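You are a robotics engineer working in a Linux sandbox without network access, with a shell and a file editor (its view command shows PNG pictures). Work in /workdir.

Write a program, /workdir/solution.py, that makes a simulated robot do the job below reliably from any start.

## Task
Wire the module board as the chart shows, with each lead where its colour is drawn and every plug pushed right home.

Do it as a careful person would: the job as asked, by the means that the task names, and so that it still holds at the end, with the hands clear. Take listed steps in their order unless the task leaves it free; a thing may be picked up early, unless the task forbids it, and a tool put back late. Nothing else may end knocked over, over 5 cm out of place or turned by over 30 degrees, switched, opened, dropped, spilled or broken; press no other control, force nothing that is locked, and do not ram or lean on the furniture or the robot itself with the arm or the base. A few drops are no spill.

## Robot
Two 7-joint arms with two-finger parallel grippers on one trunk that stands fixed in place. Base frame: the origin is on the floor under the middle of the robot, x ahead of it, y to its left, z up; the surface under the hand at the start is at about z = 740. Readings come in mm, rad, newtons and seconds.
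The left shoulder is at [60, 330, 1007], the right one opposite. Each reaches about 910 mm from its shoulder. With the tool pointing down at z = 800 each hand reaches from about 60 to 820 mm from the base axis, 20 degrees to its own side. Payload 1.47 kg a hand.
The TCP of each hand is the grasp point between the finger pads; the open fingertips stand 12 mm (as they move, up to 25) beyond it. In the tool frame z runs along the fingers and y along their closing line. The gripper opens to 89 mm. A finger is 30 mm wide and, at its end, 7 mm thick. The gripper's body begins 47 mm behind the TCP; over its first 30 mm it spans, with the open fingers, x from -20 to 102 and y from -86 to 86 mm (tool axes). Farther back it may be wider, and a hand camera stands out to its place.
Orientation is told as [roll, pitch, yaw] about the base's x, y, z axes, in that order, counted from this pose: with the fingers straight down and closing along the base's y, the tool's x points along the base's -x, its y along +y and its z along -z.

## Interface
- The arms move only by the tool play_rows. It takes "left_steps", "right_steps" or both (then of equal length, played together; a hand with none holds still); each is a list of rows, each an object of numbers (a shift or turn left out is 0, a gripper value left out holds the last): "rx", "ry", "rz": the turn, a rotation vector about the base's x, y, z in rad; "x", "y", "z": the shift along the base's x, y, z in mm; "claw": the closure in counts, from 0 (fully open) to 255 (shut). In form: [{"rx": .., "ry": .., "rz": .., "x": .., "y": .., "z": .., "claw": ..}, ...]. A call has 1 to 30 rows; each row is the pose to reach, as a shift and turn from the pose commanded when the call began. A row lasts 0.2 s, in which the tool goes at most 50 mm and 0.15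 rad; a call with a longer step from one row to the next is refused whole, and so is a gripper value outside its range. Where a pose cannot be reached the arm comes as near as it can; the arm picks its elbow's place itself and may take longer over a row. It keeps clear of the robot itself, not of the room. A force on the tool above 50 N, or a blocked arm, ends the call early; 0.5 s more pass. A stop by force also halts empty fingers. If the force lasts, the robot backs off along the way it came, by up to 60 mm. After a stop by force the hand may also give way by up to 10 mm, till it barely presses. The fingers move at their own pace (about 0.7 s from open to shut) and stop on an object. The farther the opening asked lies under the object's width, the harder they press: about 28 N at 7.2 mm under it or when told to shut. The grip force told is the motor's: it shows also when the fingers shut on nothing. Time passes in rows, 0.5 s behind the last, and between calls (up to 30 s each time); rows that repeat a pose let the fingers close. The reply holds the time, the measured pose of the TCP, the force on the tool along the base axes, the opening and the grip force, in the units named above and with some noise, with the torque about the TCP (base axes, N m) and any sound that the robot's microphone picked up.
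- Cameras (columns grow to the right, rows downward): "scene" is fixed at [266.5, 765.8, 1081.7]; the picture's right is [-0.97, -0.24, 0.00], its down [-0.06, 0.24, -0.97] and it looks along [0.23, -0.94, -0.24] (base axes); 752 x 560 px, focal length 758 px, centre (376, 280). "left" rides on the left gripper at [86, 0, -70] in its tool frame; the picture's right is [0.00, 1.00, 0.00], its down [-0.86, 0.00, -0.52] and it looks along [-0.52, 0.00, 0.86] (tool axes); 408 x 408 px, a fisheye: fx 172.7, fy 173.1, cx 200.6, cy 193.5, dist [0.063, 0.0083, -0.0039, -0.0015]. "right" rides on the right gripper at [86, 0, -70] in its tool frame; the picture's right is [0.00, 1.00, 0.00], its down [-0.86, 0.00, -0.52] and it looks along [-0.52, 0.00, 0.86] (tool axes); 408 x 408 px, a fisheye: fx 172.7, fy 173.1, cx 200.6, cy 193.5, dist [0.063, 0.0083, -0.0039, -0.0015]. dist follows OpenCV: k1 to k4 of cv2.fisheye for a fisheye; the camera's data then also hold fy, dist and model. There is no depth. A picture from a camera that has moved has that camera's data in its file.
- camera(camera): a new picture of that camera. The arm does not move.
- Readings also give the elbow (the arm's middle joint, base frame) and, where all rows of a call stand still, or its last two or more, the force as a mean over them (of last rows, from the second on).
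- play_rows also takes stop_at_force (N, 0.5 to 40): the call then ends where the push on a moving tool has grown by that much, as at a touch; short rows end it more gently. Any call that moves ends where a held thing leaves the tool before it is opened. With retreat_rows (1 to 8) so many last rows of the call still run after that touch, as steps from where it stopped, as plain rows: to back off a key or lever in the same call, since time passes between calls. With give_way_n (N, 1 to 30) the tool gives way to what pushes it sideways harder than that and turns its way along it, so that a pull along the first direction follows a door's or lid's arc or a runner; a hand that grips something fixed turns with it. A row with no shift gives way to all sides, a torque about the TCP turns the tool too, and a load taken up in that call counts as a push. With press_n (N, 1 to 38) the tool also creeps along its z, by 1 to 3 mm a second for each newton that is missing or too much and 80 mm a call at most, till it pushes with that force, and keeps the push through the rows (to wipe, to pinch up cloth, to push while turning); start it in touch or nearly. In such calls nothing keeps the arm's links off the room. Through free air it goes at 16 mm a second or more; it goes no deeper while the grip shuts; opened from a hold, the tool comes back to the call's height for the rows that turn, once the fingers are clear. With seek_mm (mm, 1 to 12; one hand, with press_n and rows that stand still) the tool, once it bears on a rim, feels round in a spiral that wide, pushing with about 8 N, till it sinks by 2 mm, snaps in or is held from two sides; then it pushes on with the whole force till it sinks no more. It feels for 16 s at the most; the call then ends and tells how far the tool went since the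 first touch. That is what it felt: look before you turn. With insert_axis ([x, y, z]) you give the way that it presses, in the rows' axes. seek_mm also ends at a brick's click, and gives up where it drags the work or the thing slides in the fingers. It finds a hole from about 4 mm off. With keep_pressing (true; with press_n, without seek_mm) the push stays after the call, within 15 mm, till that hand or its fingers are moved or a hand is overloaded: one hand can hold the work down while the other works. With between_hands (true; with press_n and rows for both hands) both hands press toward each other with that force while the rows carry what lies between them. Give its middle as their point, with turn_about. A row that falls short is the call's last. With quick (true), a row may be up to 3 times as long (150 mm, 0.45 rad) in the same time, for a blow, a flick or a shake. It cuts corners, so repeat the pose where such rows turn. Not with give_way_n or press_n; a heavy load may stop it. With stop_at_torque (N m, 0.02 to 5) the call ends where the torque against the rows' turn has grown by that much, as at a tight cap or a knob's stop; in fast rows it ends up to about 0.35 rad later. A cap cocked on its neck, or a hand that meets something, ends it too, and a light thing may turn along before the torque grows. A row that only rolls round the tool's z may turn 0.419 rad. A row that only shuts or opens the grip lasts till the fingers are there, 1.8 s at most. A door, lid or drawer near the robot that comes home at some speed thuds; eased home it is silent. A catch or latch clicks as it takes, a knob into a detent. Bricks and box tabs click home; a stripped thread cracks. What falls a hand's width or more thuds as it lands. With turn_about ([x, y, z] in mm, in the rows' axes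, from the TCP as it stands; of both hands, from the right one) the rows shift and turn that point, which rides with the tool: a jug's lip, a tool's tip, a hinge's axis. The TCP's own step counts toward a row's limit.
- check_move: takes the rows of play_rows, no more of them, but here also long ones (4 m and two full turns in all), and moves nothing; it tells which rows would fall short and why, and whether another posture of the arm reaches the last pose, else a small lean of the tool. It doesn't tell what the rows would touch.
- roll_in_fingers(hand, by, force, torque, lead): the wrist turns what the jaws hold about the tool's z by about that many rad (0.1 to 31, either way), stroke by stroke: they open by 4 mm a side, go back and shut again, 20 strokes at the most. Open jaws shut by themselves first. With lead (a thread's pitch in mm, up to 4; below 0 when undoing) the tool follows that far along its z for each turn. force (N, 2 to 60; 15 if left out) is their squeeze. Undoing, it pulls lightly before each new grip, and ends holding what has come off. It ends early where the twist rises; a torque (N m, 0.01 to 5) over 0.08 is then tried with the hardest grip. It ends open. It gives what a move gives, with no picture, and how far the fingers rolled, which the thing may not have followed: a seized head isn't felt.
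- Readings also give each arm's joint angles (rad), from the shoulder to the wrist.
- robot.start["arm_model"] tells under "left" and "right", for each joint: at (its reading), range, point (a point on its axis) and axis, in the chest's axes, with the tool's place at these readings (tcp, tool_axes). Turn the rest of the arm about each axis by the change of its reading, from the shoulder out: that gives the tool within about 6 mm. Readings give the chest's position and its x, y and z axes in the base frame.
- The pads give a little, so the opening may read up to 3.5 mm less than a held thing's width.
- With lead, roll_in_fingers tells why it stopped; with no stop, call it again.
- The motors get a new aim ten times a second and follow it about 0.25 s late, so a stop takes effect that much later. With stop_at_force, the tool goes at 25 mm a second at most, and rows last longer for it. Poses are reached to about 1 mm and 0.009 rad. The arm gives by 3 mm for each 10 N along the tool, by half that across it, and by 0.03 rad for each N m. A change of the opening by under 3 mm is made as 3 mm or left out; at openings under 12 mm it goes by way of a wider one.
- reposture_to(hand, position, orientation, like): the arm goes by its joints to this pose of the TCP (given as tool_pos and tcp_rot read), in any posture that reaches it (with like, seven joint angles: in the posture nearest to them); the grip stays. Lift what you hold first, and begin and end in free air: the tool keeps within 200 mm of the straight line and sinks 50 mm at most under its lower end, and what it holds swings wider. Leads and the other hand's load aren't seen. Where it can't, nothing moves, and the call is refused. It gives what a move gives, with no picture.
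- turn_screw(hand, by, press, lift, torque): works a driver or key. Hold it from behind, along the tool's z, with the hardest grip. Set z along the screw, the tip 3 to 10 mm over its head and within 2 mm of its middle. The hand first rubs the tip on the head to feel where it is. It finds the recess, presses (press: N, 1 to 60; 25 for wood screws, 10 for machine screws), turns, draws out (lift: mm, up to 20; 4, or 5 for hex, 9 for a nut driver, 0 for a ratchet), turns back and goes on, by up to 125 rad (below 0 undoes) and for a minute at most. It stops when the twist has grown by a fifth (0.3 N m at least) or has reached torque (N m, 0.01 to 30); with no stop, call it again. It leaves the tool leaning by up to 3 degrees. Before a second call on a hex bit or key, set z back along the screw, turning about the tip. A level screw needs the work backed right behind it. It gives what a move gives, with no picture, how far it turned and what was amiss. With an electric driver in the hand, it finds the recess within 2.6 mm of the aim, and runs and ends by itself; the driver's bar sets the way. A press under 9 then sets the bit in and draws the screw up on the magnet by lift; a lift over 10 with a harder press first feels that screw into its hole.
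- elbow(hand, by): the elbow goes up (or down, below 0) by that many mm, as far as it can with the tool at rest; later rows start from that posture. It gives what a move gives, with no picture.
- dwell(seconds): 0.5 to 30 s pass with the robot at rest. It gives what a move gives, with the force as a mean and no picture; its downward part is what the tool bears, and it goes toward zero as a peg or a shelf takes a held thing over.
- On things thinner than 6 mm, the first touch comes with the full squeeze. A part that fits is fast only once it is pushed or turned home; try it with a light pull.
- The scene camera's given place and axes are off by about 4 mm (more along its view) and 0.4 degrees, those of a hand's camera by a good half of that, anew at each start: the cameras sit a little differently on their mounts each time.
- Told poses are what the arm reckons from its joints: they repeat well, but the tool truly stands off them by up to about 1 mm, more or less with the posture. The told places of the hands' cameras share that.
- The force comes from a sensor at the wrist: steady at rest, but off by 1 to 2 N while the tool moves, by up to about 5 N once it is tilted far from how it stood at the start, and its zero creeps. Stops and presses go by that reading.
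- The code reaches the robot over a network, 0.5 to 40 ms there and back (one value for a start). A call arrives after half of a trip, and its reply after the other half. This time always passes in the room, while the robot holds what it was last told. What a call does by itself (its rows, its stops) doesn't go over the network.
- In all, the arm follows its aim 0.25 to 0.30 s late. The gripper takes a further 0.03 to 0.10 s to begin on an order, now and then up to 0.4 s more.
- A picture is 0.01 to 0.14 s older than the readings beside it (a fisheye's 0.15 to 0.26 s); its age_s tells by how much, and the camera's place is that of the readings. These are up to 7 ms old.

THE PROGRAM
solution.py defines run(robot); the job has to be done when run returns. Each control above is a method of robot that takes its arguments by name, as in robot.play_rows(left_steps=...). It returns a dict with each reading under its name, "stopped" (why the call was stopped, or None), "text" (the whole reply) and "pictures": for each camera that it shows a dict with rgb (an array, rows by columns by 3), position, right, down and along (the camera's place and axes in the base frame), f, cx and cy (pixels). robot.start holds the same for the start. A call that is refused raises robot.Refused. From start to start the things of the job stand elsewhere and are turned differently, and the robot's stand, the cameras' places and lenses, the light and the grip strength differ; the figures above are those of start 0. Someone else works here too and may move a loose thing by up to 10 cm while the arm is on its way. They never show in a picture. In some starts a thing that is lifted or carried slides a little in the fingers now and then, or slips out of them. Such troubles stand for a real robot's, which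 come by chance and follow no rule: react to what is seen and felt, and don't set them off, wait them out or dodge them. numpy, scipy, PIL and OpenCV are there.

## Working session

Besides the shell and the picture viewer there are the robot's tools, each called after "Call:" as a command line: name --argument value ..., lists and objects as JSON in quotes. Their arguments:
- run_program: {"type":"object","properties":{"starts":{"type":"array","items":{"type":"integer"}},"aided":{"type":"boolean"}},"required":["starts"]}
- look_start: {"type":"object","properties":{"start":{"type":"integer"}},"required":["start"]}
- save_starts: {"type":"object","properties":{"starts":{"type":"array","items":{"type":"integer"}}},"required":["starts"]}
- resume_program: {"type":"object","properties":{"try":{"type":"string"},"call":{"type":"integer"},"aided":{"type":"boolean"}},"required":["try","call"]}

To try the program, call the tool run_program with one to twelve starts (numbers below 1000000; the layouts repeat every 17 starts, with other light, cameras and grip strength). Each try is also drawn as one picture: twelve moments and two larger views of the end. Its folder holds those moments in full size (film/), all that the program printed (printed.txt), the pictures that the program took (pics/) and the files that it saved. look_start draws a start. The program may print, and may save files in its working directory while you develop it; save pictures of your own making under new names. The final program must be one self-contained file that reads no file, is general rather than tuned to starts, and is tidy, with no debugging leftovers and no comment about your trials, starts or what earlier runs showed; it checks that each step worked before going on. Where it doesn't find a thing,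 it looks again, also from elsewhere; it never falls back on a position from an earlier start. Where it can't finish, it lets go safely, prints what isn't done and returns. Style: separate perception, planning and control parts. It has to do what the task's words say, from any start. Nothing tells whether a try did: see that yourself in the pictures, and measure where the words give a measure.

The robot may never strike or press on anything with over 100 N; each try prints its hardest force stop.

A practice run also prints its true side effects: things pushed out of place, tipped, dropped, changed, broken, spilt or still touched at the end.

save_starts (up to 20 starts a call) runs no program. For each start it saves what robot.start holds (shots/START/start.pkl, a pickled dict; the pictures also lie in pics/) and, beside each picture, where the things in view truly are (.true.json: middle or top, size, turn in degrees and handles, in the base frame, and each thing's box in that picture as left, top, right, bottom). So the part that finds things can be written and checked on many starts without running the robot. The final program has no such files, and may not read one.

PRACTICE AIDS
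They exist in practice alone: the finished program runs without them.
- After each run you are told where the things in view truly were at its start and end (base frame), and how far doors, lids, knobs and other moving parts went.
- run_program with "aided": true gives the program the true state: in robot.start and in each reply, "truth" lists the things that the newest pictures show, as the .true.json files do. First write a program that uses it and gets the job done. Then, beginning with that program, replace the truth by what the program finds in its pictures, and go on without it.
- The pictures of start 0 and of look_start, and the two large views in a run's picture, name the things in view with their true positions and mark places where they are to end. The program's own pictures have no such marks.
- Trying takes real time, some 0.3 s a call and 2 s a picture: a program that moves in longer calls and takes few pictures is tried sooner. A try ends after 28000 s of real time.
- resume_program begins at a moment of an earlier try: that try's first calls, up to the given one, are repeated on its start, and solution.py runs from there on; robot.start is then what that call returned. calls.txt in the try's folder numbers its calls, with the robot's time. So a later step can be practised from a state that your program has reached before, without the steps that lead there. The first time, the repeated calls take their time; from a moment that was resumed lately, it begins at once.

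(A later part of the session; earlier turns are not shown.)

Call:
run_program --starts '[14,15,16,4,0,7,9,18]' --aided true

```text
start 14: the program ran to its end; ended at 782 s after 546 calls; force stops 0; side effects: none; picture: runs/029_start14/film.png
truly, at the start (base frame, mm): red lead middle [460.0, 122.0, 743.0]; red plug middle [562.0, 137.0, 747.0], turned -95.0 degrees; red plug middle [558.0, 91.0, 747.0], turned -95.0 degrees; yellow lead middle [415.0, -159.0, 743.0]; yellow plug middle [518.0, -151.0, 747.0], turned -99.0 degrees; yellow plug middle [511.0, -197.0, 747.0], turned -99.0 degrees; green lead middle [377.0, -299.0, 743.0]; green plug middle [477.0, -272.0, 747.0], turned -88.0 degrees; green plug middle [478.0, -318.0, 747.0], turned -88.0 degrees; black lead middle [467.0, 9.0, 743.0]; black plug middle [570.0, 13.0, 747.0], turned -101.0 degrees; black plug middle [561.0, -32.0, 747.0], turned -101.0 degrees; blue lead middle [460.0, -95.0, 743.0]; blue plug middle [560.0, -72.0, 747.0], turned -90.0 degrees; blue plug middle [560.0, -118.0, 747.0], turned -90.0 degrees; spacer pillar middle [447.0, 425.0, 762.0], turned -90.0 degrees
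truly, at the end (base frame, mm): red lead middle [659.0, 102.0, 815.0]; red plug middle [652.0, 120.0, 788.0], turned 90.0 degrees; red plug middle [652.0, 22.0, 788.0], turned 16.0 degrees; yellow lead middle [664.0, -18.0, 819.0]; yellow plug middle [652.0, -76.0, 790.0], turned 89.0 degrees; yellow plug middle [652.0, 72.0, 788.0], turned 0.0 degrees; green lead middle [687.0, -196.0, 869.0]; green plug middle [652.0, -272.0, 788.0], turned 90.0 degrees; green plug middle [652.0, -124.0, 788.0], turned 105.0 degrees; black lead middle [665.0, -268.0, 813.0]; black plug middle [652.0, -321.0, 788.0], turned 180.0 degrees; black plug middle [652.0, -222.0, 788.0], turned 89.0 degrees; blue lead middle [650.0, -72.0, 814.0]; blue plug middle [652.0, -26.0, 788.0], turned 89.0 degrees; blue plug middle [652.0, -174.0, 788.0], turned 16.0 degrees; spacer pillar middle [447.0, 425.0, 762.0], turned -90.0 degrees
The board is wired, with every plug home.

start 15: the program ran to its end; ended at 1345 s after 900 calls; force stops 0; side effects: none; picture: runs/029_start15/film.png
truly, at the start (base frame, mm): red lead middle [399.0, 180.0, 743.0]; red plug middle [502.0, 174.0, 747.0], turned -106.0 degrees; red plug middle [489.0, 130.0, 747.0], turned -106.0 degrees; yellow lead middle [413.0, -187.0, 743.0]; yellow plug middle [512.0, -156.0, 747.0], turned -85.0 degrees; yellow plug middle [515.0, -202.0, 747.0], turned -85.0 degrees; green lead middle [417.0, -284.0, 743.0]; green plug middle [518.0, -300.0, 747.0], turned -112.0 degrees; green plug middle [501.0, -342.0, 747.0], turned -112.0 degrees; black lead middle [388.0, -44.0, 744.0]; black plug middle [457.0, 25.0, 747.0], turned -58.0 degrees; black plug middle [485.0, -3.0, 747.0], turned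 -60.0 degrees; blue lead middle [401.0, -85.0, 744.0]; blue plug middle [508.0, -72.0, 747.0], turned -89.0 degrees; blue plug middle [493.0, -118.0, 747.0], turned -95.0 degrees
truly, at the end (base frame, mm): red lead middle [657.0, 65.0, 839.0]; red plug middle [602.0, 22.0, 788.0], turned 92.0 degrees; red plug middle [602.0, 120.0, 788.0], turned 106.0 degrees; yellow lead middle [601.0, 24.0, 811.0]; yellow plug middle [602.0, -76.0, 788.0], turned -147.0 degrees; yellow plug middle [602.0, 72.0, 788.0], turned 105.0 degrees; green lead middle [649.0, -203.0, 837.0]; green plug middle [602.0, -272.0, 788.0], turned 91.0 degrees; green plug middle [602.0, -124.0, 788.0], turned -32.0 degrees; black lead middle [641.0, -274.0, 873.0]; black plug middle [602.0, -320.0, 788.0], turned 121.0 degrees; black plug middle [602.0, -222.0, 788.0], turned 75.0 degrees; blue lead middle [639.0, -99.0, 860.0]; blue plug middle [602.0, -26.0, 788.0], turned -90.0 degrees; blue plug middle [602.0, -174.0, 788.0], turned 60.0 degrees; spacer pillar middle [397.0, 425.0, 762.0], turned -90.0 degrees
The board is wired, with every plug home.

start 16: the program ran to its end; ended at 1307 s after 882 calls; force stops 0; side effects: none; picture: runs/029_start16/film.png
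truly, at the start (base frame, mm): red lead middle [407.0, 269.0, 743.0]; red plug middle [507.0, 295.0, 747.0], turned -88.0 degrees; red plug middle [508.0, 249.0, 747.0], turned -88.0 degrees; yellow lead middle [417.0, -66.0, 757.0]; yellow plug middle [514.0, -37.0, 748.0], turned -161.0 degrees; yellow plug middle [516.0, -68.0, 747.0], turned -22.0 degrees; green lead middle [468.0, -166.0, 743.0]; green plug middle [568.0, -146.0, 747.0], turned -92.0 degrees; green plug middle [567.0, -192.0, 747.0], turned -92.0 degrees; black lead middle [463.0, 116.0, 743.0]; black plug middle [544.0, 179.0, 747.0], turned -65.0 degrees; black plug middle [563.0, 138.0, 747.0], turned -65.0 degrees; blue lead middle [415.0, 19.0, 743.0]; blue plug middle [505.0, 76.0, 747.0], turned -66.0 degrees; blue plug middle [512.0, 32.0, 747.0], turned -67.0 degrees
truly, at the end (base frame, mm): red lead middle [663.0, 192.0, 814.0]; red plug middle [652.0, 270.0, 788.0], turned 180.0 degrees; red plug middle [652.0, 172.0, 788.0], turned 105.0 degrees; yellow lead middle [660.0, 153.0, 819.0]; yellow plug middle [652.0, 74.0, 788.0], turned 105.0 degrees; yellow plug middle [652.0, 222.0, 788.0], turned -15.0 degrees; green lead middle [692.0, -47.0, 864.0]; green plug middle [652.0, -122.0, 788.0], turned 89.0 degrees; green plug middle [652.0, 26.0, 788.0], turned 89.0 degrees; black lead middle [687.0, -127.0, 874.0]; black plug middle [652.0, -170.0, 788.0], turned 75.0 degrees; black plug middle [652.0, -72.0, 788.0], turned 74.0 degrees; blue lead middle [644.0, 71.0, 819.0]; blue plug middle [652.0, 124.0, 788.0], turned 90.0 degrees; blue plug middle [652.0, -24.0, 788.0], turned 41.0 degrees; spacer pillar middle [447.0, 575.0, 762.0], turned -90.0 degrees
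The board is wired, with every plug home.

start 4: the program ran to its end; ended at 1214 s after 803 calls; force stops 0; side effects: none; picture: runs/029_start4/film.png
truly, at the start (base frame, mm): red lead middle [377.0, 221.0, 743.0]; red plug middle [468.0, 271.0, 747.0], turned -74.0 degrees; red plug middle [480.0, 227.0, 747.0], turned -74.0 degrees; yellow lead middle [455.0, -105.0, 743.0]; yellow plug middle [533.0, -38.0, 747.0], turned -63.0 degrees; yellow plug middle [555.0, -79.0, 747.0], turned -63.0 degrees; green lead middle [374.0, -147.0, 744.0]; green plug middle [469.0, -106.0, 747.0], turned -80.0 degrees; green plug middle [477.0, -151.0, 747.0], turned -79.0 degrees; black lead middle [429.0, 194.0, 744.0]; black plug middle [530.0, 176.0, 747.0], turned -113.0 degrees; black plug middle [512.0, 134.0, 747.0], turned -113.0 degrees; blue lead middle [462.0, 30.0, 743.0]; blue plug middle [560.0, 60.0, 747.0], turned -86.0 degrees; blue plug middle [563.0, 14.0, 747.0], turned -86.0 degrees; spacer pillar middle [447.0, 575.0, 762.0], turned -90.0 degrees
truly, at the end (base frame, mm): red lead middle [664.0, 210.0, 882.0]; red plug middle [652.0, 270.0, 788.0], turned 75.0 degrees; red plug middle [652.0, 171.0, 788.0], turned -105.0 degrees; yellow lead middle [648.0, 125.0, 808.0]; yellow plug middle [652.0, 74.0, 788.0], turned 91.0 degrees; yellow plug middle [652.0, 221.0, 788.0], turned -18.0 degrees; green lead middle [671.0, -49.0, 863.0]; green plug middle [652.0, 26.0, 788.0], turned 87.0 degrees; green plug middle [652.0, -122.0, 788.0], turned 89.0 degrees; black lead middle [654.0, -88.0, 816.0]; black plug middle [652.0, -170.0, 788.0], turned -76.0 degrees; black plug middle [652.0, -72.0, 788.0], turned -89.0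 degrees; blue lead middle [657.0, 58.0, 810.0]; blue plug middle [652.0, -24.0, 788.0], turned 90.0 degrees; blue plug middle [652.0, 124.0, 788.0], turned 90.0 degrees; spacer pillar middle [447.0, 575.0, 762.0], turned -90.0 degrees
The board is wired, with every plug home.

start 0: the program ran to its end; ended at 729 s after 531 calls; force stops 0; side effects: none; picture: runs/029_start0/film.png
truly, at the start (base frame, mm): red lead middle [431.0, 213.0, 743.0]; red plug middle [535.0, 213.0, 747.0], turned -103.0 degrees; red plug middle [524.0, 168.0, 747.0], turned -103.0 degrees; yellow lead middle [456.0, -147.0, 743.0]; yellow plug middle [559.0, -138.0, 747.0], turned -98.0 degrees; yellow plug middle [553.0, -184.0, 747.0], turned -98.0 degrees; green lead middle [430.0, -316.0, 743.0]; green plug middle [500.0, -241.0, 747.0], turned -56.0 degrees; green plug middle [526.0, -279.0, 747.0], turned -56.0 degrees; black lead middle [425.0, 76.0, 743.0]; black plug middle [521.0, 112.0, 747.0], turned -83.0 degrees; black plug middle [527.0, 66.0, 747.0], turned -83.0 degrees; blue lead middle [463.0, -2.0, 743.0]; blue plug middle [565.0, 8.0, 747.0], turned -97.0 degrees; blue plug middle [559.0, -37.0, 747.0], turned -97.0 degrees
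truly, at the end (base frame, mm): red lead middle [704.0, 120.0, 851.0]; red plug middle [652.0, 72.0, 788.0], turned 180.0 degrees; red plug middle [652.0, 170.0, 788.0], turned 76.0 degrees; yellow lead middle [663.0, 32.0, 812.0]; yellow plug middle [652.0, -26.0, 788.0], turned 75.0 degrees; yellow plug middle [652.0, 122.0, 788.0], turned 0.0 degrees; green lead middle [686.0, -157.0, 818.0]; green plug middle [652.0, -222.0, 788.0], turned 90.0 degrees; green plug middle [652.0, -74.0, 788.0], turned 15.0 degrees; black lead middle [666.0, -214.0, 814.0]; black plug middle [652.0, -270.0, 788.0], turned 165.0 degrees; black plug middle [652.0, -172.0, 788.0], turned 90.0 degrees; blue lead middle [682.0, -50.0, 851.0]; blue plug middle [652.0, 24.0, 788.0], turned 92.0 degrees; blue plug middle [652.0, -124.0, 788.0], turned 58.0 degrees; spacer pillar middle [447.0, 475.0, 762.0], turned -90.0 degrees
The board is wired, with every plug home.

start 7: the program ran to its end; ended at 1026 s after 730 calls; force stops 0; side effects: none; picture: runs/029_start7/film.png
truly, at the start (base frame, mm): red lead middle [518.0, 297.0, 743.0]; red plug middle [620.0, 312.0, 747.0], turned -95.0 degrees; red plug middle [617.0, 266.0, 747.0], turned -95.0 degrees; yellow lead middle [460.0, -5.0, 743.0]; yellow plug middle [562.0, 10.0, 747.0], turned -95.0 degrees; yellow plug middle [559.0, -36.0, 747.0], turned -95.0 degrees; green lead middle [512.0, -167.0, 743.0]; green plug middle [598.0, -111.0, 747.0], turned -70.0 degrees; green plug middle [614.0, -154.0, 747.0], turned -70.0 degrees; black lead middle [471.0, 234.0, 743.0]; black plug middle [573.0, 226.0, 747.0], turned -108.0 degrees; black plug middle [559.0, 182.0, 747.0], turned -108.0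 degrees; blue lead middle [482.0, 127.0, 743.0]; blue plug middle [584.0, 115.0, 747.0], turned -110.0 degrees; blue plug middle [568.0, 72.0, 747.0], turned -110.0 degrees
truly, at the end (base frame, mm): red lead middle [748.0, 276.0, 862.0]; red plug middle [702.0, 320.0, 788.0], turned -90.0 degrees; red plug middle [702.0, 222.0, 788.0], turned 105.0 degrees; yellow lead middle [459.0, -13.0, 743.0]; yellow plug middle [558.0, -23.0, 747.0], turned -105.0 degrees; yellow plug middle [557.0, -41.0, 747.0], turned -96.0 degrees; green lead middle [753.0, -2.0, 840.0]; green plug middle [702.0, -72.0, 788.0], turned 90.0 degrees; green plug middle [702.0, 76.0, 788.0], turned 44.0 degrees; black lead middle [427.0, 225.0, 743.0]; black plug middle [535.0, 206.0, 747.0], turned -108.0 degrees; black plug middle [506.0, 178.0, 747.0], turned -101.0 degrees; blue lead middle [729.0, 104.0, 869.0]; blue plug middle [702.0, 174.0, 788.0], turned -180.0 degrees; blue plug middle [702.0, 26.0, 788.0], turned 106.0 degrees
Socket 2 from the left lacks its yellow plug.
Socket 5 from the left lacks its yellow plug.
Socket 8 from the left lacks its black plug.
Socket 10 from the left lacks its black plug.

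start 9: the program ran to its end; ended at 1521 s after 1032 calls; force stops 0; side effects: none; picture: runs/029_start9/film.png
truly, at the start (base frame, mm): red lead middle [473.0, 228.0, 743.0]; red plug middle [573.0, 202.0, 747.0], turned -117.0 degrees; red plug middle [552.0, 162.0, 747.0], turned -117.0 degrees; yellow lead middle [474.0, -139.0, 743.0]; yellow plug middle [576.0, -122.0, 747.0], turned -93.0 degrees; yellow plug middle [573.0, -168.0, 747.0], turned -93.0 degrees; green lead middle [401.0, -268.0, 743.0]; green plug middle [493.0, -222.0, 747.0], turned -76.0 degrees; green plug middle [503.0, -267.0, 747.0], turned -76.0 degrees; black lead middle [425.0, 67.0, 743.0]; black plug middle [520.0, 108.0, 747.0], turned -80.0 degrees; black plug middle [528.0, 62.0, 747.0], turned -80.0 degrees; blue lead middle [427.0, -6.0, 743.0]; blue plug middle [529.0, -17.0, 747.0], turned -109.0 degrees; blue plug middle [514.0, -60.0, 747.0], turned -109.0 degrees; spacer pillar middle [447.0, 475.0, 762.0], turned -90.0 degrees
truly, at the end (base frame, mm): red lead middle [706.0, 131.0, 829.0]; red plug middle [652.0, 72.0, 788.0], turned 165.0 degrees; red plug middle [652.0, 170.0, 788.0], turned 91.0 degrees; yellow lead middle [622.0, -20.0, 786.0]; yellow plug middle [528.0, 60.0, 750.0], turned 89.0 degrees; yellow plug middle [652.0, -26.0, 788.0], turned 89.0 degrees; green lead middle [640.0, -154.0, 850.0]; green plug middle [652.0, -74.0, 788.0], turned 164.0 degrees; green plug middle [652.0, -222.0, 788.0], turned 73.0 degrees; black lead middle [656.0, -191.0, 814.0]; black plug middle [652.0, -172.0, 788.0], turned 90.0 degrees; black plug middle [652.0, -270.0, 788.0], turned 0.0 degrees; blue lead middle [668.0,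 -51.0, 864.0]; blue plug middle [652.0, 24.0, 788.0], turned 88.0 degrees; blue plug middle [652.0, -124.0, 788.0], turned 60.0 degrees; spacer pillar middle [447.0, 475.0, 762.0], turned -90.0 degrees
The wiring is not finished: debug time limit

start 18: the program ran to its end; ended at 1102 s after 777 calls; force stops 0; side effects: none; picture: runs/029_start18/film.png
truly, at the start (base frame, mm): red lead middle [400.0, 339.0, 743.0]; red plug middle [503.0, 342.0, 747.0], turned -101.0 degrees; red plug middle [494.0, 297.0, 747.0], turned -101.0 degrees; yellow lead middle [456.0, 50.0, 743.0]; yellow plug middle [557.0, 31.0, 747.0], turned -110.0 degrees; yellow plug middle [540.0, -11.0, 747.0], turned -114.0 degrees; green lead middle [407.0, -72.0, 743.0]; green plug middle [509.0, -66.0, 747.0], turned -100.0 degrees; green plug middle [501.0, -112.0, 747.0], turned -100.0 degrees; black lead middle [443.0, 190.0, 743.0]; black plug middle [540.0, 225.0, 747.0], turned -83.0 degrees; black plug middle [545.0, 179.0, 747.0], turned -84.0 degrees; blue lead middle [426.0, 148.0, 745.0]; blue plug middle [531.0, 131.0, 747.0], turned -106.0 degrees; blue plug middle [509.0, 98.0, 747.0], turned -108.0 degrees
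truly, at the end (base frame, mm): red lead middle [646.0, 297.0, 804.0]; red plug middle [652.0, 320.0, 788.0], turned 89.0 degrees; red plug middle [652.0, 222.0, 788.0], turned 2.0 degrees; yellow lead middle [649.0, 192.0, 821.0]; yellow plug middle [652.0, 124.0, 788.0], turned 91.0 degrees; yellow plug middle [652.0, 272.0, 788.0], turned -17.0 degrees; green lead middle [657.0, -10.0, 812.0]; green plug middle [652.0, -72.0, 788.0], turned 89.0 degrees; green plug middle [652.0, 76.0, 788.0], turned -2.0 degrees; black lead middle [708.0, -69.0, 843.0]; black plug middle [652.0, -120.0, 788.0], turned 125.0 degrees; black plug middle [652.0, -22.0, 788.0], turned 90.0 degrees; blue lead middle [692.0, 95.0, 863.0]; blue plug middle [652.0, 26.0, 788.0], turned 90.0 degrees; blue plug middle [652.0, 174.0, 788.0], turned 76.0 degrees
The board is wired, with every plug home.
```

```bash
cd /workdir && cp -r src old/src_029 && ls runs | tail -12 && wc -l src/*.py && cat sm.sh lg.sh
```

```text
027_start7
027_start8
027_start9
028_start0
029_start0
029_start14
029_start15
029_start16
029_start18
029_start4
029_start7
029_start9
   60 src/dbg.py
  174 src/p1.py
  453 src/p2.py
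  479 src/p3.py
  210 src/p4.py
  539 src/p5.py
 1915 total
#!/bin/bash
# compact: one line per job
for d in "$@"; do echo "== $d"; grep -E "^(JOB|  REJOB|SETBACK|END|NO|REFUSED|PRESSED|REPRESSED|MISSED|  TAMPED|SEAT|Trace|[A-Za-z]*Error)|PIC|passed its limit|blocked|thud" $d/log.txt | awk '/PIC/{p=$2;next} /^JOB/{printf "\n#%s %s %s",p,$2,$3; job=$0; next} /REJOB/{job=$0;next} {if(job!=""){sub(/^ *(RE)?JOB t=[0-9]* [a-z]*/,"",job); printf "%s",job; job=""}; if(/^SEAT/){if($4!=1||$5<0.6)printf " S%s:%s/%s",$2,$4,$5} else if(/passed its limit|blocked/){printf " |FORCESTOP %s %s",$1,$3} else if(/thud/){printf " |THUD %s",$1} else printf " |%s",$0}' | sed -e 's/  */ /g' -e 's/\[ /[/g' -e 's/\.\([] ]\)/\1/g' -e "s/PRESSED True True \[[^]]*\]/OK/g" -e "s/| TAMPED /T/g" -e 's/ d[0-9-]* a-[12] r-*0 o30//' -e 's/lean/L/' -e 's/SETBACK the plug/SB/g'| cut -c1-${W:-260}; echo; done
#!/bin/bash
# lg.sh dir from to : trimmed log between sim times
awk -v a=$2 -v b=$3 '{if(match($0,/t=[0-9.]+/)){t=substr($0,RSTART+2,RLENGTH-2)+0}; if(t>=a&&t<=b)print}' $1/log.txt | grep -v "${4:-XXXX}" | sed -e 's/ q \[[^]]*\]//' -e 's/ el \[[^]]*\]//' -e "s/'insert_axis': \[0, 0, -1\], //" -e 's/the [a-z]* tool went since the first touch:/went/' -e 's/stopped in row [0-9]* ([a-z]* hand):/STOP/' -e 's/; the commanded pose.*//' -e 's/the force on the tool changed by as much as was asked/force/' -e 's/it sank and bears again, or is held from two sides/sank/' -e 's/  */ /g' -e 's/\[ /[/g' -e 's/ \]/]/g' -e 's/ gap / g/' | cut -c1-200
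```

```bash
cd /workdir && cat src/p5.py
```

```text
# ======================================================================================
# The job
# ======================================================================================

# Viewpoints: x, y, height over the bench, heading, lean, and the camera's turn about the fingers.
# Those for the calibration are the left hand's, and are mirrored for the right one.
CALIBRATION_SPOTS = ((-70, 130, 150, -10, 10, 0), (-110, 60, 170, -20, 15, 90),
                     (-190, 90, 220, -15, 52, 180), (-70, 130, 130, -25, 50, 180))
CHART_SPOTS = ((-150, -20, 190, -10, 55, 180), (-230, 40, 160, 0, 65, 180))
# Those for finding plugs are counted from the place of interest, the first from before the board.
SURVEY_SPOTS = ((-245, 0, 135, 0, 28, 180), (-130, 0, 170, 0, 35, 180), (-170, 130, 150, -30, 35, 180),
                (-170, -130, 150, 30, 35, 180), (-50, 0, 200, 0, 15, 180), (-260, 0, 200, 0, 0, 180))

CORD_PULL_LIMIT, SNAG_LIMIT = 8.0, 3.5
# How far a plug may seem to stand proud: just after a push, which squeezes a cord under it flat, and later.
SNUG, SEATING_TOLERANCE = 0.75, 1.5
MOST_STEPS = 45


class Wiring:
    """Looks, plans and acts until the board is wired."""

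    def __init__(self, robot):
        self.rig = Rig(robot)
        self.bench = None
        self.mounts, self.whites, self.rim_heights = {}, {}, {}
        self.views = []
        self.parked = set()
        self.side, self.focus = "right", 0.0
        self.setbacks, self.restarts, self.rechecks = Counter(), Counter(), Counter()
        self.unsure = set()

    # ---- Getting about ---------------------------------------------------------------

    def move_to(self, side, tool, joints=None):
        """Take the empty hand to a pose; tells whether it got there."""
        rig, arm = self.rig, self.rig.arms[side]
        start, obstacles = rig.joints(side), rig.balls(OTHER_SIDE[side])
        goals = [joints]
        if joints is None:
            goals = [goal for goal in [arm.solve(tool, start), *arm.postures(tool)] if goal is not None
                     and arm_clearance(self.bench, arm, goal, obstacles) > 5]
            goals.sort(key=lambda goal: np.abs(goal - start).max() + 2 * goal[2] ** 2)
        self.parked.discard(side)
        for goal in goals:
            path = plan_transit(self.bench, arm, rig.joints(side), goal, obstacles)
            if path and all(rig.swing(side, posture, tool if posture is goal else None)
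                            for posture in path):
                return True
        log("NO WAY", side, tool[:3, 3].round(), len(goals))  #DBG
        return False

    def park(self, side):
        if side not in self.parked and self.move_to(side, park_pose(side)):
            self.parked.add(side)

    def work_with(self, side):
        """Get the other arm out of this one's way."""
        self.side = side
        self.park(OTHER_SIDE[side])

    def let_go(self, side):
        """Open the fingers and draw the hand back, by another way if a cord holds it."""
        rig, start = self.rig, self.rig.tool(side)
        back, across = -start[:3, 2], start[:3, 1]
        for gap, way in ((OPEN, back + 0.2 * UP), (ASTRIDE, back - 0.3 * UP), (NARROW, back + across),
                         (NARROW, back - across), (OPEN, back + 2 * UP)):
            rig.set_gap(side, gap)
            rig.slide(side, shifted(start, 90 * unit(way)), stop_at_force=SNAG_LIMIT)
            if not rig.state["stopped"]:
                break
            log("NO: SNAG", (rig.tool(side)[:3, 3] - start[:3, 3]).round())  #DBG
            self.unsure.update(self.bench.seated)
            rig.slide(side, shifted(start, 25 * back), stop_at_force=SNAG_LIMIT)

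    def withdraw(self, side):
        """Draw the empty hand level out from among the cords."""
        tool = self.rig.tool(side)
        if way := overhang(self.bench, tool):
            self.rig.slide(side, shifted(tool, -way * self.bench.board[:3, 0]), stop_at_force=SNAG_LIMIT)

    # ---- Looking ---------------------------------------------------------------------

    def look(self, camera):
        view = self.rig.picture(camera)
        view.remount(self.mounts.get(camera, np.zeros(6)))
        return view

    def look_from(self, sides, spot):
        """The view from a viewpoint, or from one turned aside, in a list that is empty if no hand gets there."""
        for side, swerve in itertools.product(sides, (0, -25, 25)):
            self.work_with(side)
            if self.move_to(side, viewpoint(self.bench.board, *np.add(spot, [0, 0, 0, swerve, 0, 0]))):
                return [self.look(side)]
        return []

    def sights(self, views, colour, besides=None):
        """The evidence of a colour in these views, but for the known plugs other than one."""
        known = [plug for plug in [*self.bench.seated.values(), *self.bench.loose]
                 if plug.colour == colour and plug is not besides]
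        return [Sight(view, colour, self.whites[view.camera], self.bench.board, known)
                for view in views if view.camera in self.whites]

    def locate_board(self):
        """The views that show the board and its rough pose; the hands look about if need be."""
        views = [self.look(camera) for camera in (*SIDES, "scene")]
        board = find_board(views)
        for side, turn in itertools.product(SIDES, (0.6, -1.2)):
            if board is None:
                tool, sign = self.rig.tool(side), SIDES[side]
                self.rig.slide(side, make_pose(tool[:3, 3] + [-15, 40 * sign, 25],
                                               rotation([0, -0.15, sign * turn]) @ tool[:3, :3]))
                views += [self.look(side), self.look("scene")]
                board = find_board(views)
        if board is None:
            raise Unfinished("the module board was not found")
        return views, board

    def feel_height(self, side):
        """Feel with the fingertips how high the sockets' rims are, as this arm reckons."""
        rig, board = self.rig, self.bench.board
        between = carried(board, SIDES[side] * SOCKETS[2:4].mean(axis=0))
        spot = viewpoint(board, 0, 0, 0, 0, 30, 180)
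        fingers = carried(spot, hand_points(OPEN))
        spot = shifted(spot, between - fingers[fingers[:, 2] < fingers[:, 2].min() + 0.1].mean(axis=0))
        if not (self.move_to(side, shifted(spot, 50 * UP)) and rig.slide(side, shifted(spot, 9 * UP))):
            return
        rig.slide(side, shifted(spot, -8 * UP), step=2, stop_at_force=3)
        height = carried(rig.tool(side), hand_points(OPEN))[:, 2].min()
        if rig.state["stopped"] and abs(height - between[2]) < 5:
            self.rim_heights[side] = height
        log("FELT", side, round(height, 2), side in self.rim_heights)  #DBG
        rig.slide(side, shifted(spot, 50 * UP))

    def calibrate_cameras(self, views):
        """Measure the board's pose and the cameras' mounts and colour casts."""
        for side, sign in SIDES.items():
            for spot in CALIBRATION_SPOTS:
                views += self.look_from([side], np.multiply(spot, [1, sign, 1, sign, 1, sign]))
            self.bench.board = calibrate(views, self.bench.board, 3)[0]
            self.feel_height(side)
        views.append(self.look("scene"))
        if self.rim_heights:
            self.bench.board[2, 3] = np.mean(list(self.rim_heights.values()))
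        self.bench.board, self.mounts, useful = calibrate(views, self.bench.board, 0)
        if min(useful[side] for side in SIDES) < 2:
            raise Unfinished("the hand cameras could not be calibrated on the sockets")
        for camera in useful:
            self.whites[camera] = white_of([view for view in views if view.camera == camera],
                                           self.bench.board)
        log("BOARD", self.bench.board[:3, 3].round(2), round(heading_of(self.bench.board) / DEG, 2), dict(useful))  #DBG
        note_state(self)  #DBG

    def read_wiring(self, views):
        """The sockets' colours on the chart, as the most views agree."""
        readings = Counter()
        for side, spot in [(None, None), *itertools.product(("right", "left"), CHART_SPOTS)]:
            if side is not None:
                views = self.look_from([side], spot)
            readings.update(read_chart(view, self.bench.board, self.whites[view.camera])
                            for view in views if view.camera in self.whites)
            del readings[None]
            log("CHART", list(readings.values()))  #DBG
            if readings and 2 * max(readings.values()) - sum(readings.values()) >= 2:
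                break
        if not readings:
            raise Unfinished("the chart could not be read")
        return readings.most_common(1)[0][0]

    def get_bearings(self):
        for side in SIDES:
            self.rig.set_gap(side, OPEN)
        views, board = self.locate_board()
        self.bench = Bench(board)
        self.calibrate_cameras(views)
        self.bench.wiring = self.read_wiring(views)

    def survey(self, spots):
        """Look from these viewpoints, and find the loose plugs in all views that still hold."""
        bench = self.bench
        for x, y, *posing in spots:
            spot = (x, np.clip(y + self.focus, -260, 260), *posing)
            self.views += self.look_from([self.side, OTHER_SIDE[self.side]], spot)
        self.views = [view for view in self.views if view.camera != "scene"] + [self.look("scene")]
        bench.loose = []
        for colour in COLOURS:
            if count := len(bench.open_sockets(colour)):
                bench.loose += find_plugs(colour, self.sights(self.views, colour), bench.board, count)
        note_plugs("SURVEY", bench, bench.loose)  #DBG

    # ---- Choosing --------------------------------------------------------------------

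    def plan_for(self, plugs, clearing=False):
        """The best job for one of these loose plugs: into a socket, else out into the open."""
        bench, arms = self.bench, self.rig.arms
        for leans, rolled in ((LEANS, False), (STEEPER_LEANS, True)):
            job = cheapest(bench, arms, [
                replace(job, cost=job.cost + 2 * self.setbacks[plug.colour]) for plug in plugs
                for job in insertion_jobs(bench, plug, clean(find_grasps(bench, plug, leans, rolled)),
                                          bench.open_sockets(plug.colour))])
            if job is not None:
                return job
        if not clearing:
            return None
        return cheapest(bench, arms, [job for plug in plugs for job in clearing_jobs(
            bench, plug, find_grasps(bench, plug, MOVING_LEANS, True, True) + end_grasps(bench, plug))])

    def choose(self):
        """The next job: a begun lead is finished first, or laid anew if that cannot be."""
        bench = self.bench
        if len(bench.seated) == len(SOCKETS):
            return None
        begun = [plug for plug in bench.seated.values()
                 if bench.open_sockets(plug.colour) and self.restarts[plug.colour] < 3][:1]
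        colours = [plug.colour for plug in begun] or [c for c in COLOURS if self.restarts[c] < 3]
        if not begun or self.setbacks[colours[0]] < 5:
            for spots, sure, clearing in ((SURVEY_SPOTS[:1], 0.72, False), (SURVEY_SPOTS[1:2], 0.72, True),
                                          (SURVEY_SPOTS[2:], 0.0, True)):
                self.survey(spots)
                job = self.plan_for([plug for plug in bench.loose
                                     if plug.colour in colours and plug.match > sure], clearing)
                if job is not None:
                    return job
        for plug in begun:
            self.restarts[plug.colour] += 1
            self.setbacks[plug.colour] = 0
            return cheapest(bench, self.rig.arms,
                            insertion_jobs(bench, plug, socket_grasps(plug), bench.sockets_of(plug.colour)))
        return None

    # ---- One plug --------------------------------------------------------------------

    def stand_off(self, job, standoff):
        self.work_with(job.side)
        tool = job.grasp.tool(standoff)
        joints = self.rig.arms[job.side].solve(tool, job.route[1][1])
        if joints is None or not self.move_to(job.side, tool, joints):
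            raise Setback("no way to the plug")

    def close_in(self, job):
        """Bring the hand over a loose plug, measuring it anew on the way; gives the job as it then is."""
        plug, earlier, self.views = job.plug, self.views, []
        for standoff in (HOVER, LIFT):
            self.stand_off(job, standoff)
            self.views.append(self.look(job.side))
            sights = self.sights(self.views + earlier, plug.colour, plug)
            plug.pose = fit_either_way(plug.colour, sights, self.bench.board, plug.middle,
                                       heading_of(plug.pose), pitch_of(plug.pose)).pose
            plug.match = outline_match(sights[:len(self.views)], [plug.pose])
            note_plugs("CLOSE", self.bench, [plug])  #DBG
            if plug.match < 0.5:
                raise Setback("the plug is not where it was")
            job = self.replan(job)
        return job

    def replan(self, job):
        """The job for a plug that has been measured anew, with the same hand if that can be."""
        bench, plug = self.bench, job.plug
        sockets = [] if job.socket is None else [job.socket]
        alike = [other for other in insertion_jobs(bench, plug, clean(find_grasps(bench, plug, LEANS)), sockets)
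                 if other.side == job.side]
        job = cheapest(bench, self.rig.arms, alike) or self.plan_for([plug], clearing=True)
        if job is None:
            raise Setback("the plug is out of reach")
        note_job(self, job, "  REJOB")  #DBG
        return job

    def take(self, side, grasp):
        """Close the fingers on a plug from just before it."""
        rig = self.rig
        self.views = []
        if abs(rig.gap(side) - grasp.opening) > 2:
            rig.set_gap(side, grasp.opening)
        rig.slide(side, grasp.tool(24))
        rig.tare(side)
        rig.slide(side, grasp.tool(), step=5, stop_at_force=6)
        if distance(rig.tool(side)[:3, 3], grasp.tool()[:3, 3]) < 4.5:
            rig.set_gap(side, 0)
            if rig.holds(side, grasp.width):
                return
            rig.set_gap(side, grasp.opening)
        log("MISSED", (rig.tool(side)[:3, 3] - grasp.tool()[:3, 3]).round(1), rig.gap(side))  #DBG
        rig.slide(side, grasp.tool(LIFT), stop_at_force=SNAG_LIMIT)
        raise Setback("the plug is not between the fingers")

    def carry(self, job, route):
        """Carry the held plug through these poses; gives how many it passed without trouble."""
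        rig, side = self.rig, job.side
        for passed, (tool, joints) in enumerate(route):
            arrived = rig.swing(side, joints, tool, lambda: np.linalg.norm(rig.load(side)) < CORD_PULL_LIMIT)
            if not rig.holds(side, job.grasp.width):
                self.let_go(side)
                raise Setback("the plug slipped out of the fingers")
            if not arrived:
                self.unsure.update(self.bench.seated)
                return passed
        return len(route)

    def lay_down(self, side, tool):
        """Lower the held plug toward this tool pose until it rests, and leave it there."""
        self.rig.slide(side, tool, step=5, stop_at_force=4)
        self.let_go(side)

    def take_back(self, job, passed, reason):
        """Return the held plug to where it came from, from so far along its route."""
        route = job.route[passed:0:-1]
        if self.carry(job, route) == len(route):
            self.lay_down(job.side, job.grasp.tool(3))
        else:
            self.let_go(job.side)
        raise Setback(reason)

    def enter(self, side, home, sweeping):
        """Bring the held plug's nose into the socket below it; tells whether that worked."""
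        rig = self.rig
        for radius in (6, 9):
            rig.slide(side, shifted(home, (NOSE_LENGTH + 1.5) * UP), step=4, stop_at_force=6)
            if sweeping and rig.holds(side):
                rig.sweep(side)
            if not rig.holds(side):
                return False
            if rig.seek(side, radius) and (rig.snapped or rig.is_caught(side)):
                return True
            log("NO: not found")  #DBG
            rig.slide(side, shifted(rig.tool(side), 12 * UP), step=5, stop_at_force=15)
            sweeping = True
        return False

    def shake_out(self, side, number, home, attempt):
        """Lead the held plug up, away from its other end and back, so that its cord falls anew."""
        board, plug = self.bench.board, self.bench.seated[number]
        other = self.bench.other_end(plug) or plug
        away, behind = np.sign(within(board, plug.middle)[1] - within(board, other.middle)[1]), (-1) ** attempt
        for offset in ((0, 10 * away, 50), (0, 60 * away, 110), (25 * behind, 25 * away, 55), (0, 0, 30)):
            self.rig.slide(side, shifted(home, board[:3, :3] @ offset), stop_at_force=SNAG_LIMIT)

    def feel_seating(self, side, number):
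        """How far the plug in a socket stands proud; one that is nearly home is pressed down."""
        rim = self.bench.board[2, 3]
        gauge = shifted(gauge_pose(self.bench.seated[number]), (self.rim_heights.get(side, rim) - rim) * UP)
        proud = self.rig.tamp(side, gauge, TOUCHING_FORCE)
        if SNUG < proud < np.inf:
            force = TAMPING_FORCE if proud < SEATING_TOLERANCE else TOUCHING_FORCE
            proud = min(proud, self.rig.tamp(side, gauge, force))
        return proud

    def press_home(self, side, number, latched, settled=False):
        """See that the plug in a socket is right home, and let go of it.

        A plug that has not latched is gripped afresh and pushed again. One that still stands proud
        has a cord under it, and is taken out while the socket is cleared.
        """
        rig, bench = self.rig, self.bench
        grasp, mouth = socket_grasps(bench.seated[number])[0], bench.socket(number)
        self.unsure.add(number)
        for attempt in range(7):
            proud = self.feel_seating(side, number) if latched else np.inf
            if -3 < proud < SEATING_TOLERANCE:
                if proud < SNUG or (settled and attempt == 0):
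                    self.unsure.remove(number)
                break
            if attempt == 6:
                break
            rig.set_gap(side, grasp.opening)
            rig.slide(side, grasp.tool(), step=5, stop_at_force=10)
            rig.rest()
            rig.tare(side)
            rig.set_gap(side, 0)
            if not rig.holds(side):
                log("NO PLUG in", number, rig.gap(side))  #DBG
                del bench.seated[number]
                break
            if not latched and attempt % 3 < 2:
                rig.pull(side, mouth, 2.5)
            elif rig.pull(side, mouth, NOSE_LENGTH + 6):
                log("NO: CURE")  #DBG
                self.look("scene"), self.look(side)  #DBG
                self.shake_out(side, number, grasp.tool(), attempt)
                if not self.enter(side, grasp.tool(), True):
                    del bench.seated[number]
                    rig.slide(side, shifted(grasp.tool(), 30 * UP - 90 * bench.board[:3, 0]))
                    self.lay_down(side, shifted(rig.tool(side), -60 * UP))
                    return
            else:
                log("NO: stuck")  #DBG
                latched = True
                continue
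            latched = rig.push(side, mouth)
            log("  PUSHED", latched)  #DBG
        self.let_go(side)

    def plug_in(self, job):
        """Take the held plug from just over its socket right home."""
        rig, bench, side, home = self.rig, self.bench, job.side, job.route[-1][0]
        self.look(side), note_hold(self, job, rig.tool(side) @ np.linalg.inv(job.grasp.grip), 0)  #DBG
        rig.rest()
        rig.tare(side)
        self.unsure.add(job.socket)
        if not self.enter(side, home, False):
            rig.slide(side, job.route[-2][0], step=6)
            self.take_back(job, len(job.route) - 2, "the plug did not find its socket")
        latched = rig.push(side, bench.socket(job.socket), lean=1.5)
        log("PRESSED", latched, True, (rig.tool(side)[:3, 3] - home[:3, 3]).round(1))  #DBG
        bench.loose = [plug for plug in bench.loose if plug is not job.plug]
        bench.seated[job.socket] = Plug(job.plug.colour, job.goal)
        self.press_home(side, job.socket, latched)
        if job.socket not in bench.seated:
            raise Setback("the plug did not stay in its socket")

    def perform(self, job):
        """Take a plug and bring it to the job's goal."""
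        rig, bench = self.rig, self.bench
        standing = [number for number, plug in bench.seated.items() if plug is job.plug]
        if not standing:
            job = self.close_in(job)
        self.stand_off(job, LIFT)
        bench.failed_grasps.append(job.grasp.tool())
        self.take(job.side, job.grasp)
        for number in standing:
            self.unsure.add(number)
            if not rig.pull(job.side, bench.socket(number), NOSE_LENGTH + 6):
                self.let_go(job.side)
                raise Setback("the plug did not come out of its socket")
            del bench.seated[number]
        for passed, (tool, _) in enumerate(job.route[1:3]):
            if not rig.slide(job.side, tool, step=8, stop_at_force=CORD_PULL_LIMIT):
                self.unsure.update(bench.seated)
                self.take_back(job, passed, "the plug is held back")
        self.focus = 0.6 * within(bench.board, job.goal[:3, 3])[1]
        route = job.route[3:-1]
        passed = self.carry(job, route)
        if passed < len(route):
            self.take_back(job, passed + 2, "the cord or the arm is held back")
        if job.socket is None:
            self.setbacks[job.plug.colour] += 1
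            self.lay_down(job.side, job.route[-1][0])
        else:
            self.plug_in(job)
            self.setbacks[job.plug.colour] = 0
        bench.failed_grasps.clear()

    # ---- The whole board -------------------------------------------------------------

    def feel_again(self, number):
        """Press the plug in a socket home once more, and strike it off if the socket proves empty."""
        plug = self.bench.seated[number]
        grasp = socket_grasps(plug)[0]
        self.unsure.add(number)
        for side in nearer_first(plug.middle):
            self.work_with(side)
            if self.move_to(side, grasp.tool(LIFT + 15)):
                self.press_home(side, number, latched=True, settled=True)
                log("REPRESSED", number, number not in self.unsure, number in self.bench.seated)  #DBG
                self.views = []
                return

    def inspect(self, numbers):
        """Look at these sockets and feel those that seem amiss; tells whether any were not as thought."""
        bench, before, odd = self.bench, set(self.bench.seated), {}
        for group in np.array_split(np.arange(len(SOCKETS)), 4):
            if chosen := sorted(set(group.tolist()) & set(numbers)):
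                y = SOCKETS[chosen, 1].mean()
                sides = nearer_first(bench.socket(chosen[0]))
                views = self.look_from(sides, (-120, y, 70, 0, 55, 180)) + [self.look("scene")]
                for number in chosen:
                    plug = bench.seated.get(number) or Plug(bench.wiring[number], bench.home(number, 0))
                    match = standing_match(self.sights(views, plug.colour, plug), plug.pose)
                    log("SEAT", number, plug.colour, int(number in bench.seated), round(match, 2))  #DBG
                    if (match > 0.42) != (number in bench.seated):
                        odd[number] = plug
        bench.seated.update(odd)
        bench.loose = [plug for plug in bench.loose if all(plug.colour != other.colour for other in odd.values())]
        for number in odd:
            self.feel_again(number)
        self.unsure &= set(bench.seated)
        return set(bench.seated) != before

    def attempt(self, job):
        note_job(self, job, "JOB")  #DBG
        try:
            self.perform(job)
        except Setback as setback:
            log("SETBACK", setback)  #DBG
            self.setbacks[job.plug.colour] += 1
        self.withdraw(self.side)

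    def take_stock(self):
        """Find out what is in the sockets that are in doubt, which are all if a plug was heard to pop out."""
        doubted = self.unsure - set(self.bench.seated)
        if self.rig.popped:
            log("NO: POP heard")  #DBG
            self.rig.popped, doubted = False, set(range(len(SOCKETS)))
            self.unsure.update(doubted)
        self.inspect(doubted)

    def wire(self):
        """Work until every socket has its plug and has passed inspection, or nothing more helps."""
        bench = self.bench
        for _ in range(MOST_STEPS):
            self.take_stock()
            if job := self.choose():
                self.attempt(job)
            elif doubted := [number for number in sorted(self.unsure) if self.rechecks[number] < 3]:
                self.rechecks.update(doubted)
                for number in doubted:
                    self.feel_again(number)
            elif not self.inspect(range(len(SOCKETS))):
                unfinished = [colour for colour in COLOURS if bench.open_sockets(colour)]
                self.restarts.update(unfinished)
                if all(self.restarts[colour] >= 3 for colour in unfinished):
                    return
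                self.views, self.focus = [], -self.focus

    def shortcomings(self):
        for number, colour in enumerate(self.bench.wiring):
            if number not in self.bench.seated:
                yield f"Socket {number + 1} from the left lacks its {colour} plug."
            elif number in self.unsure:
                yield f"The {colour} plug in socket {number + 1} from the left may not be right home."

    def stand_clear(self):
        for side in (self.side, OTHER_SIDE[self.side]):
            if self.rig.gap(side) < NARROW - 1:
                self.let_go(side)
            self.park(side)


def run(robot):
    wiring = Wiring(robot)
    try:
        wiring.get_bearings()
        wiring.wire()
        print("\n".join(wiring.shortcomings()) or "The board is wired, with every plug home.")
    except (Unfinished, robot.Refused) as reason:
        print("The wiring is not finished:", reason)
    if wiring.bench is not None:
        wiring.stand_clear()
```

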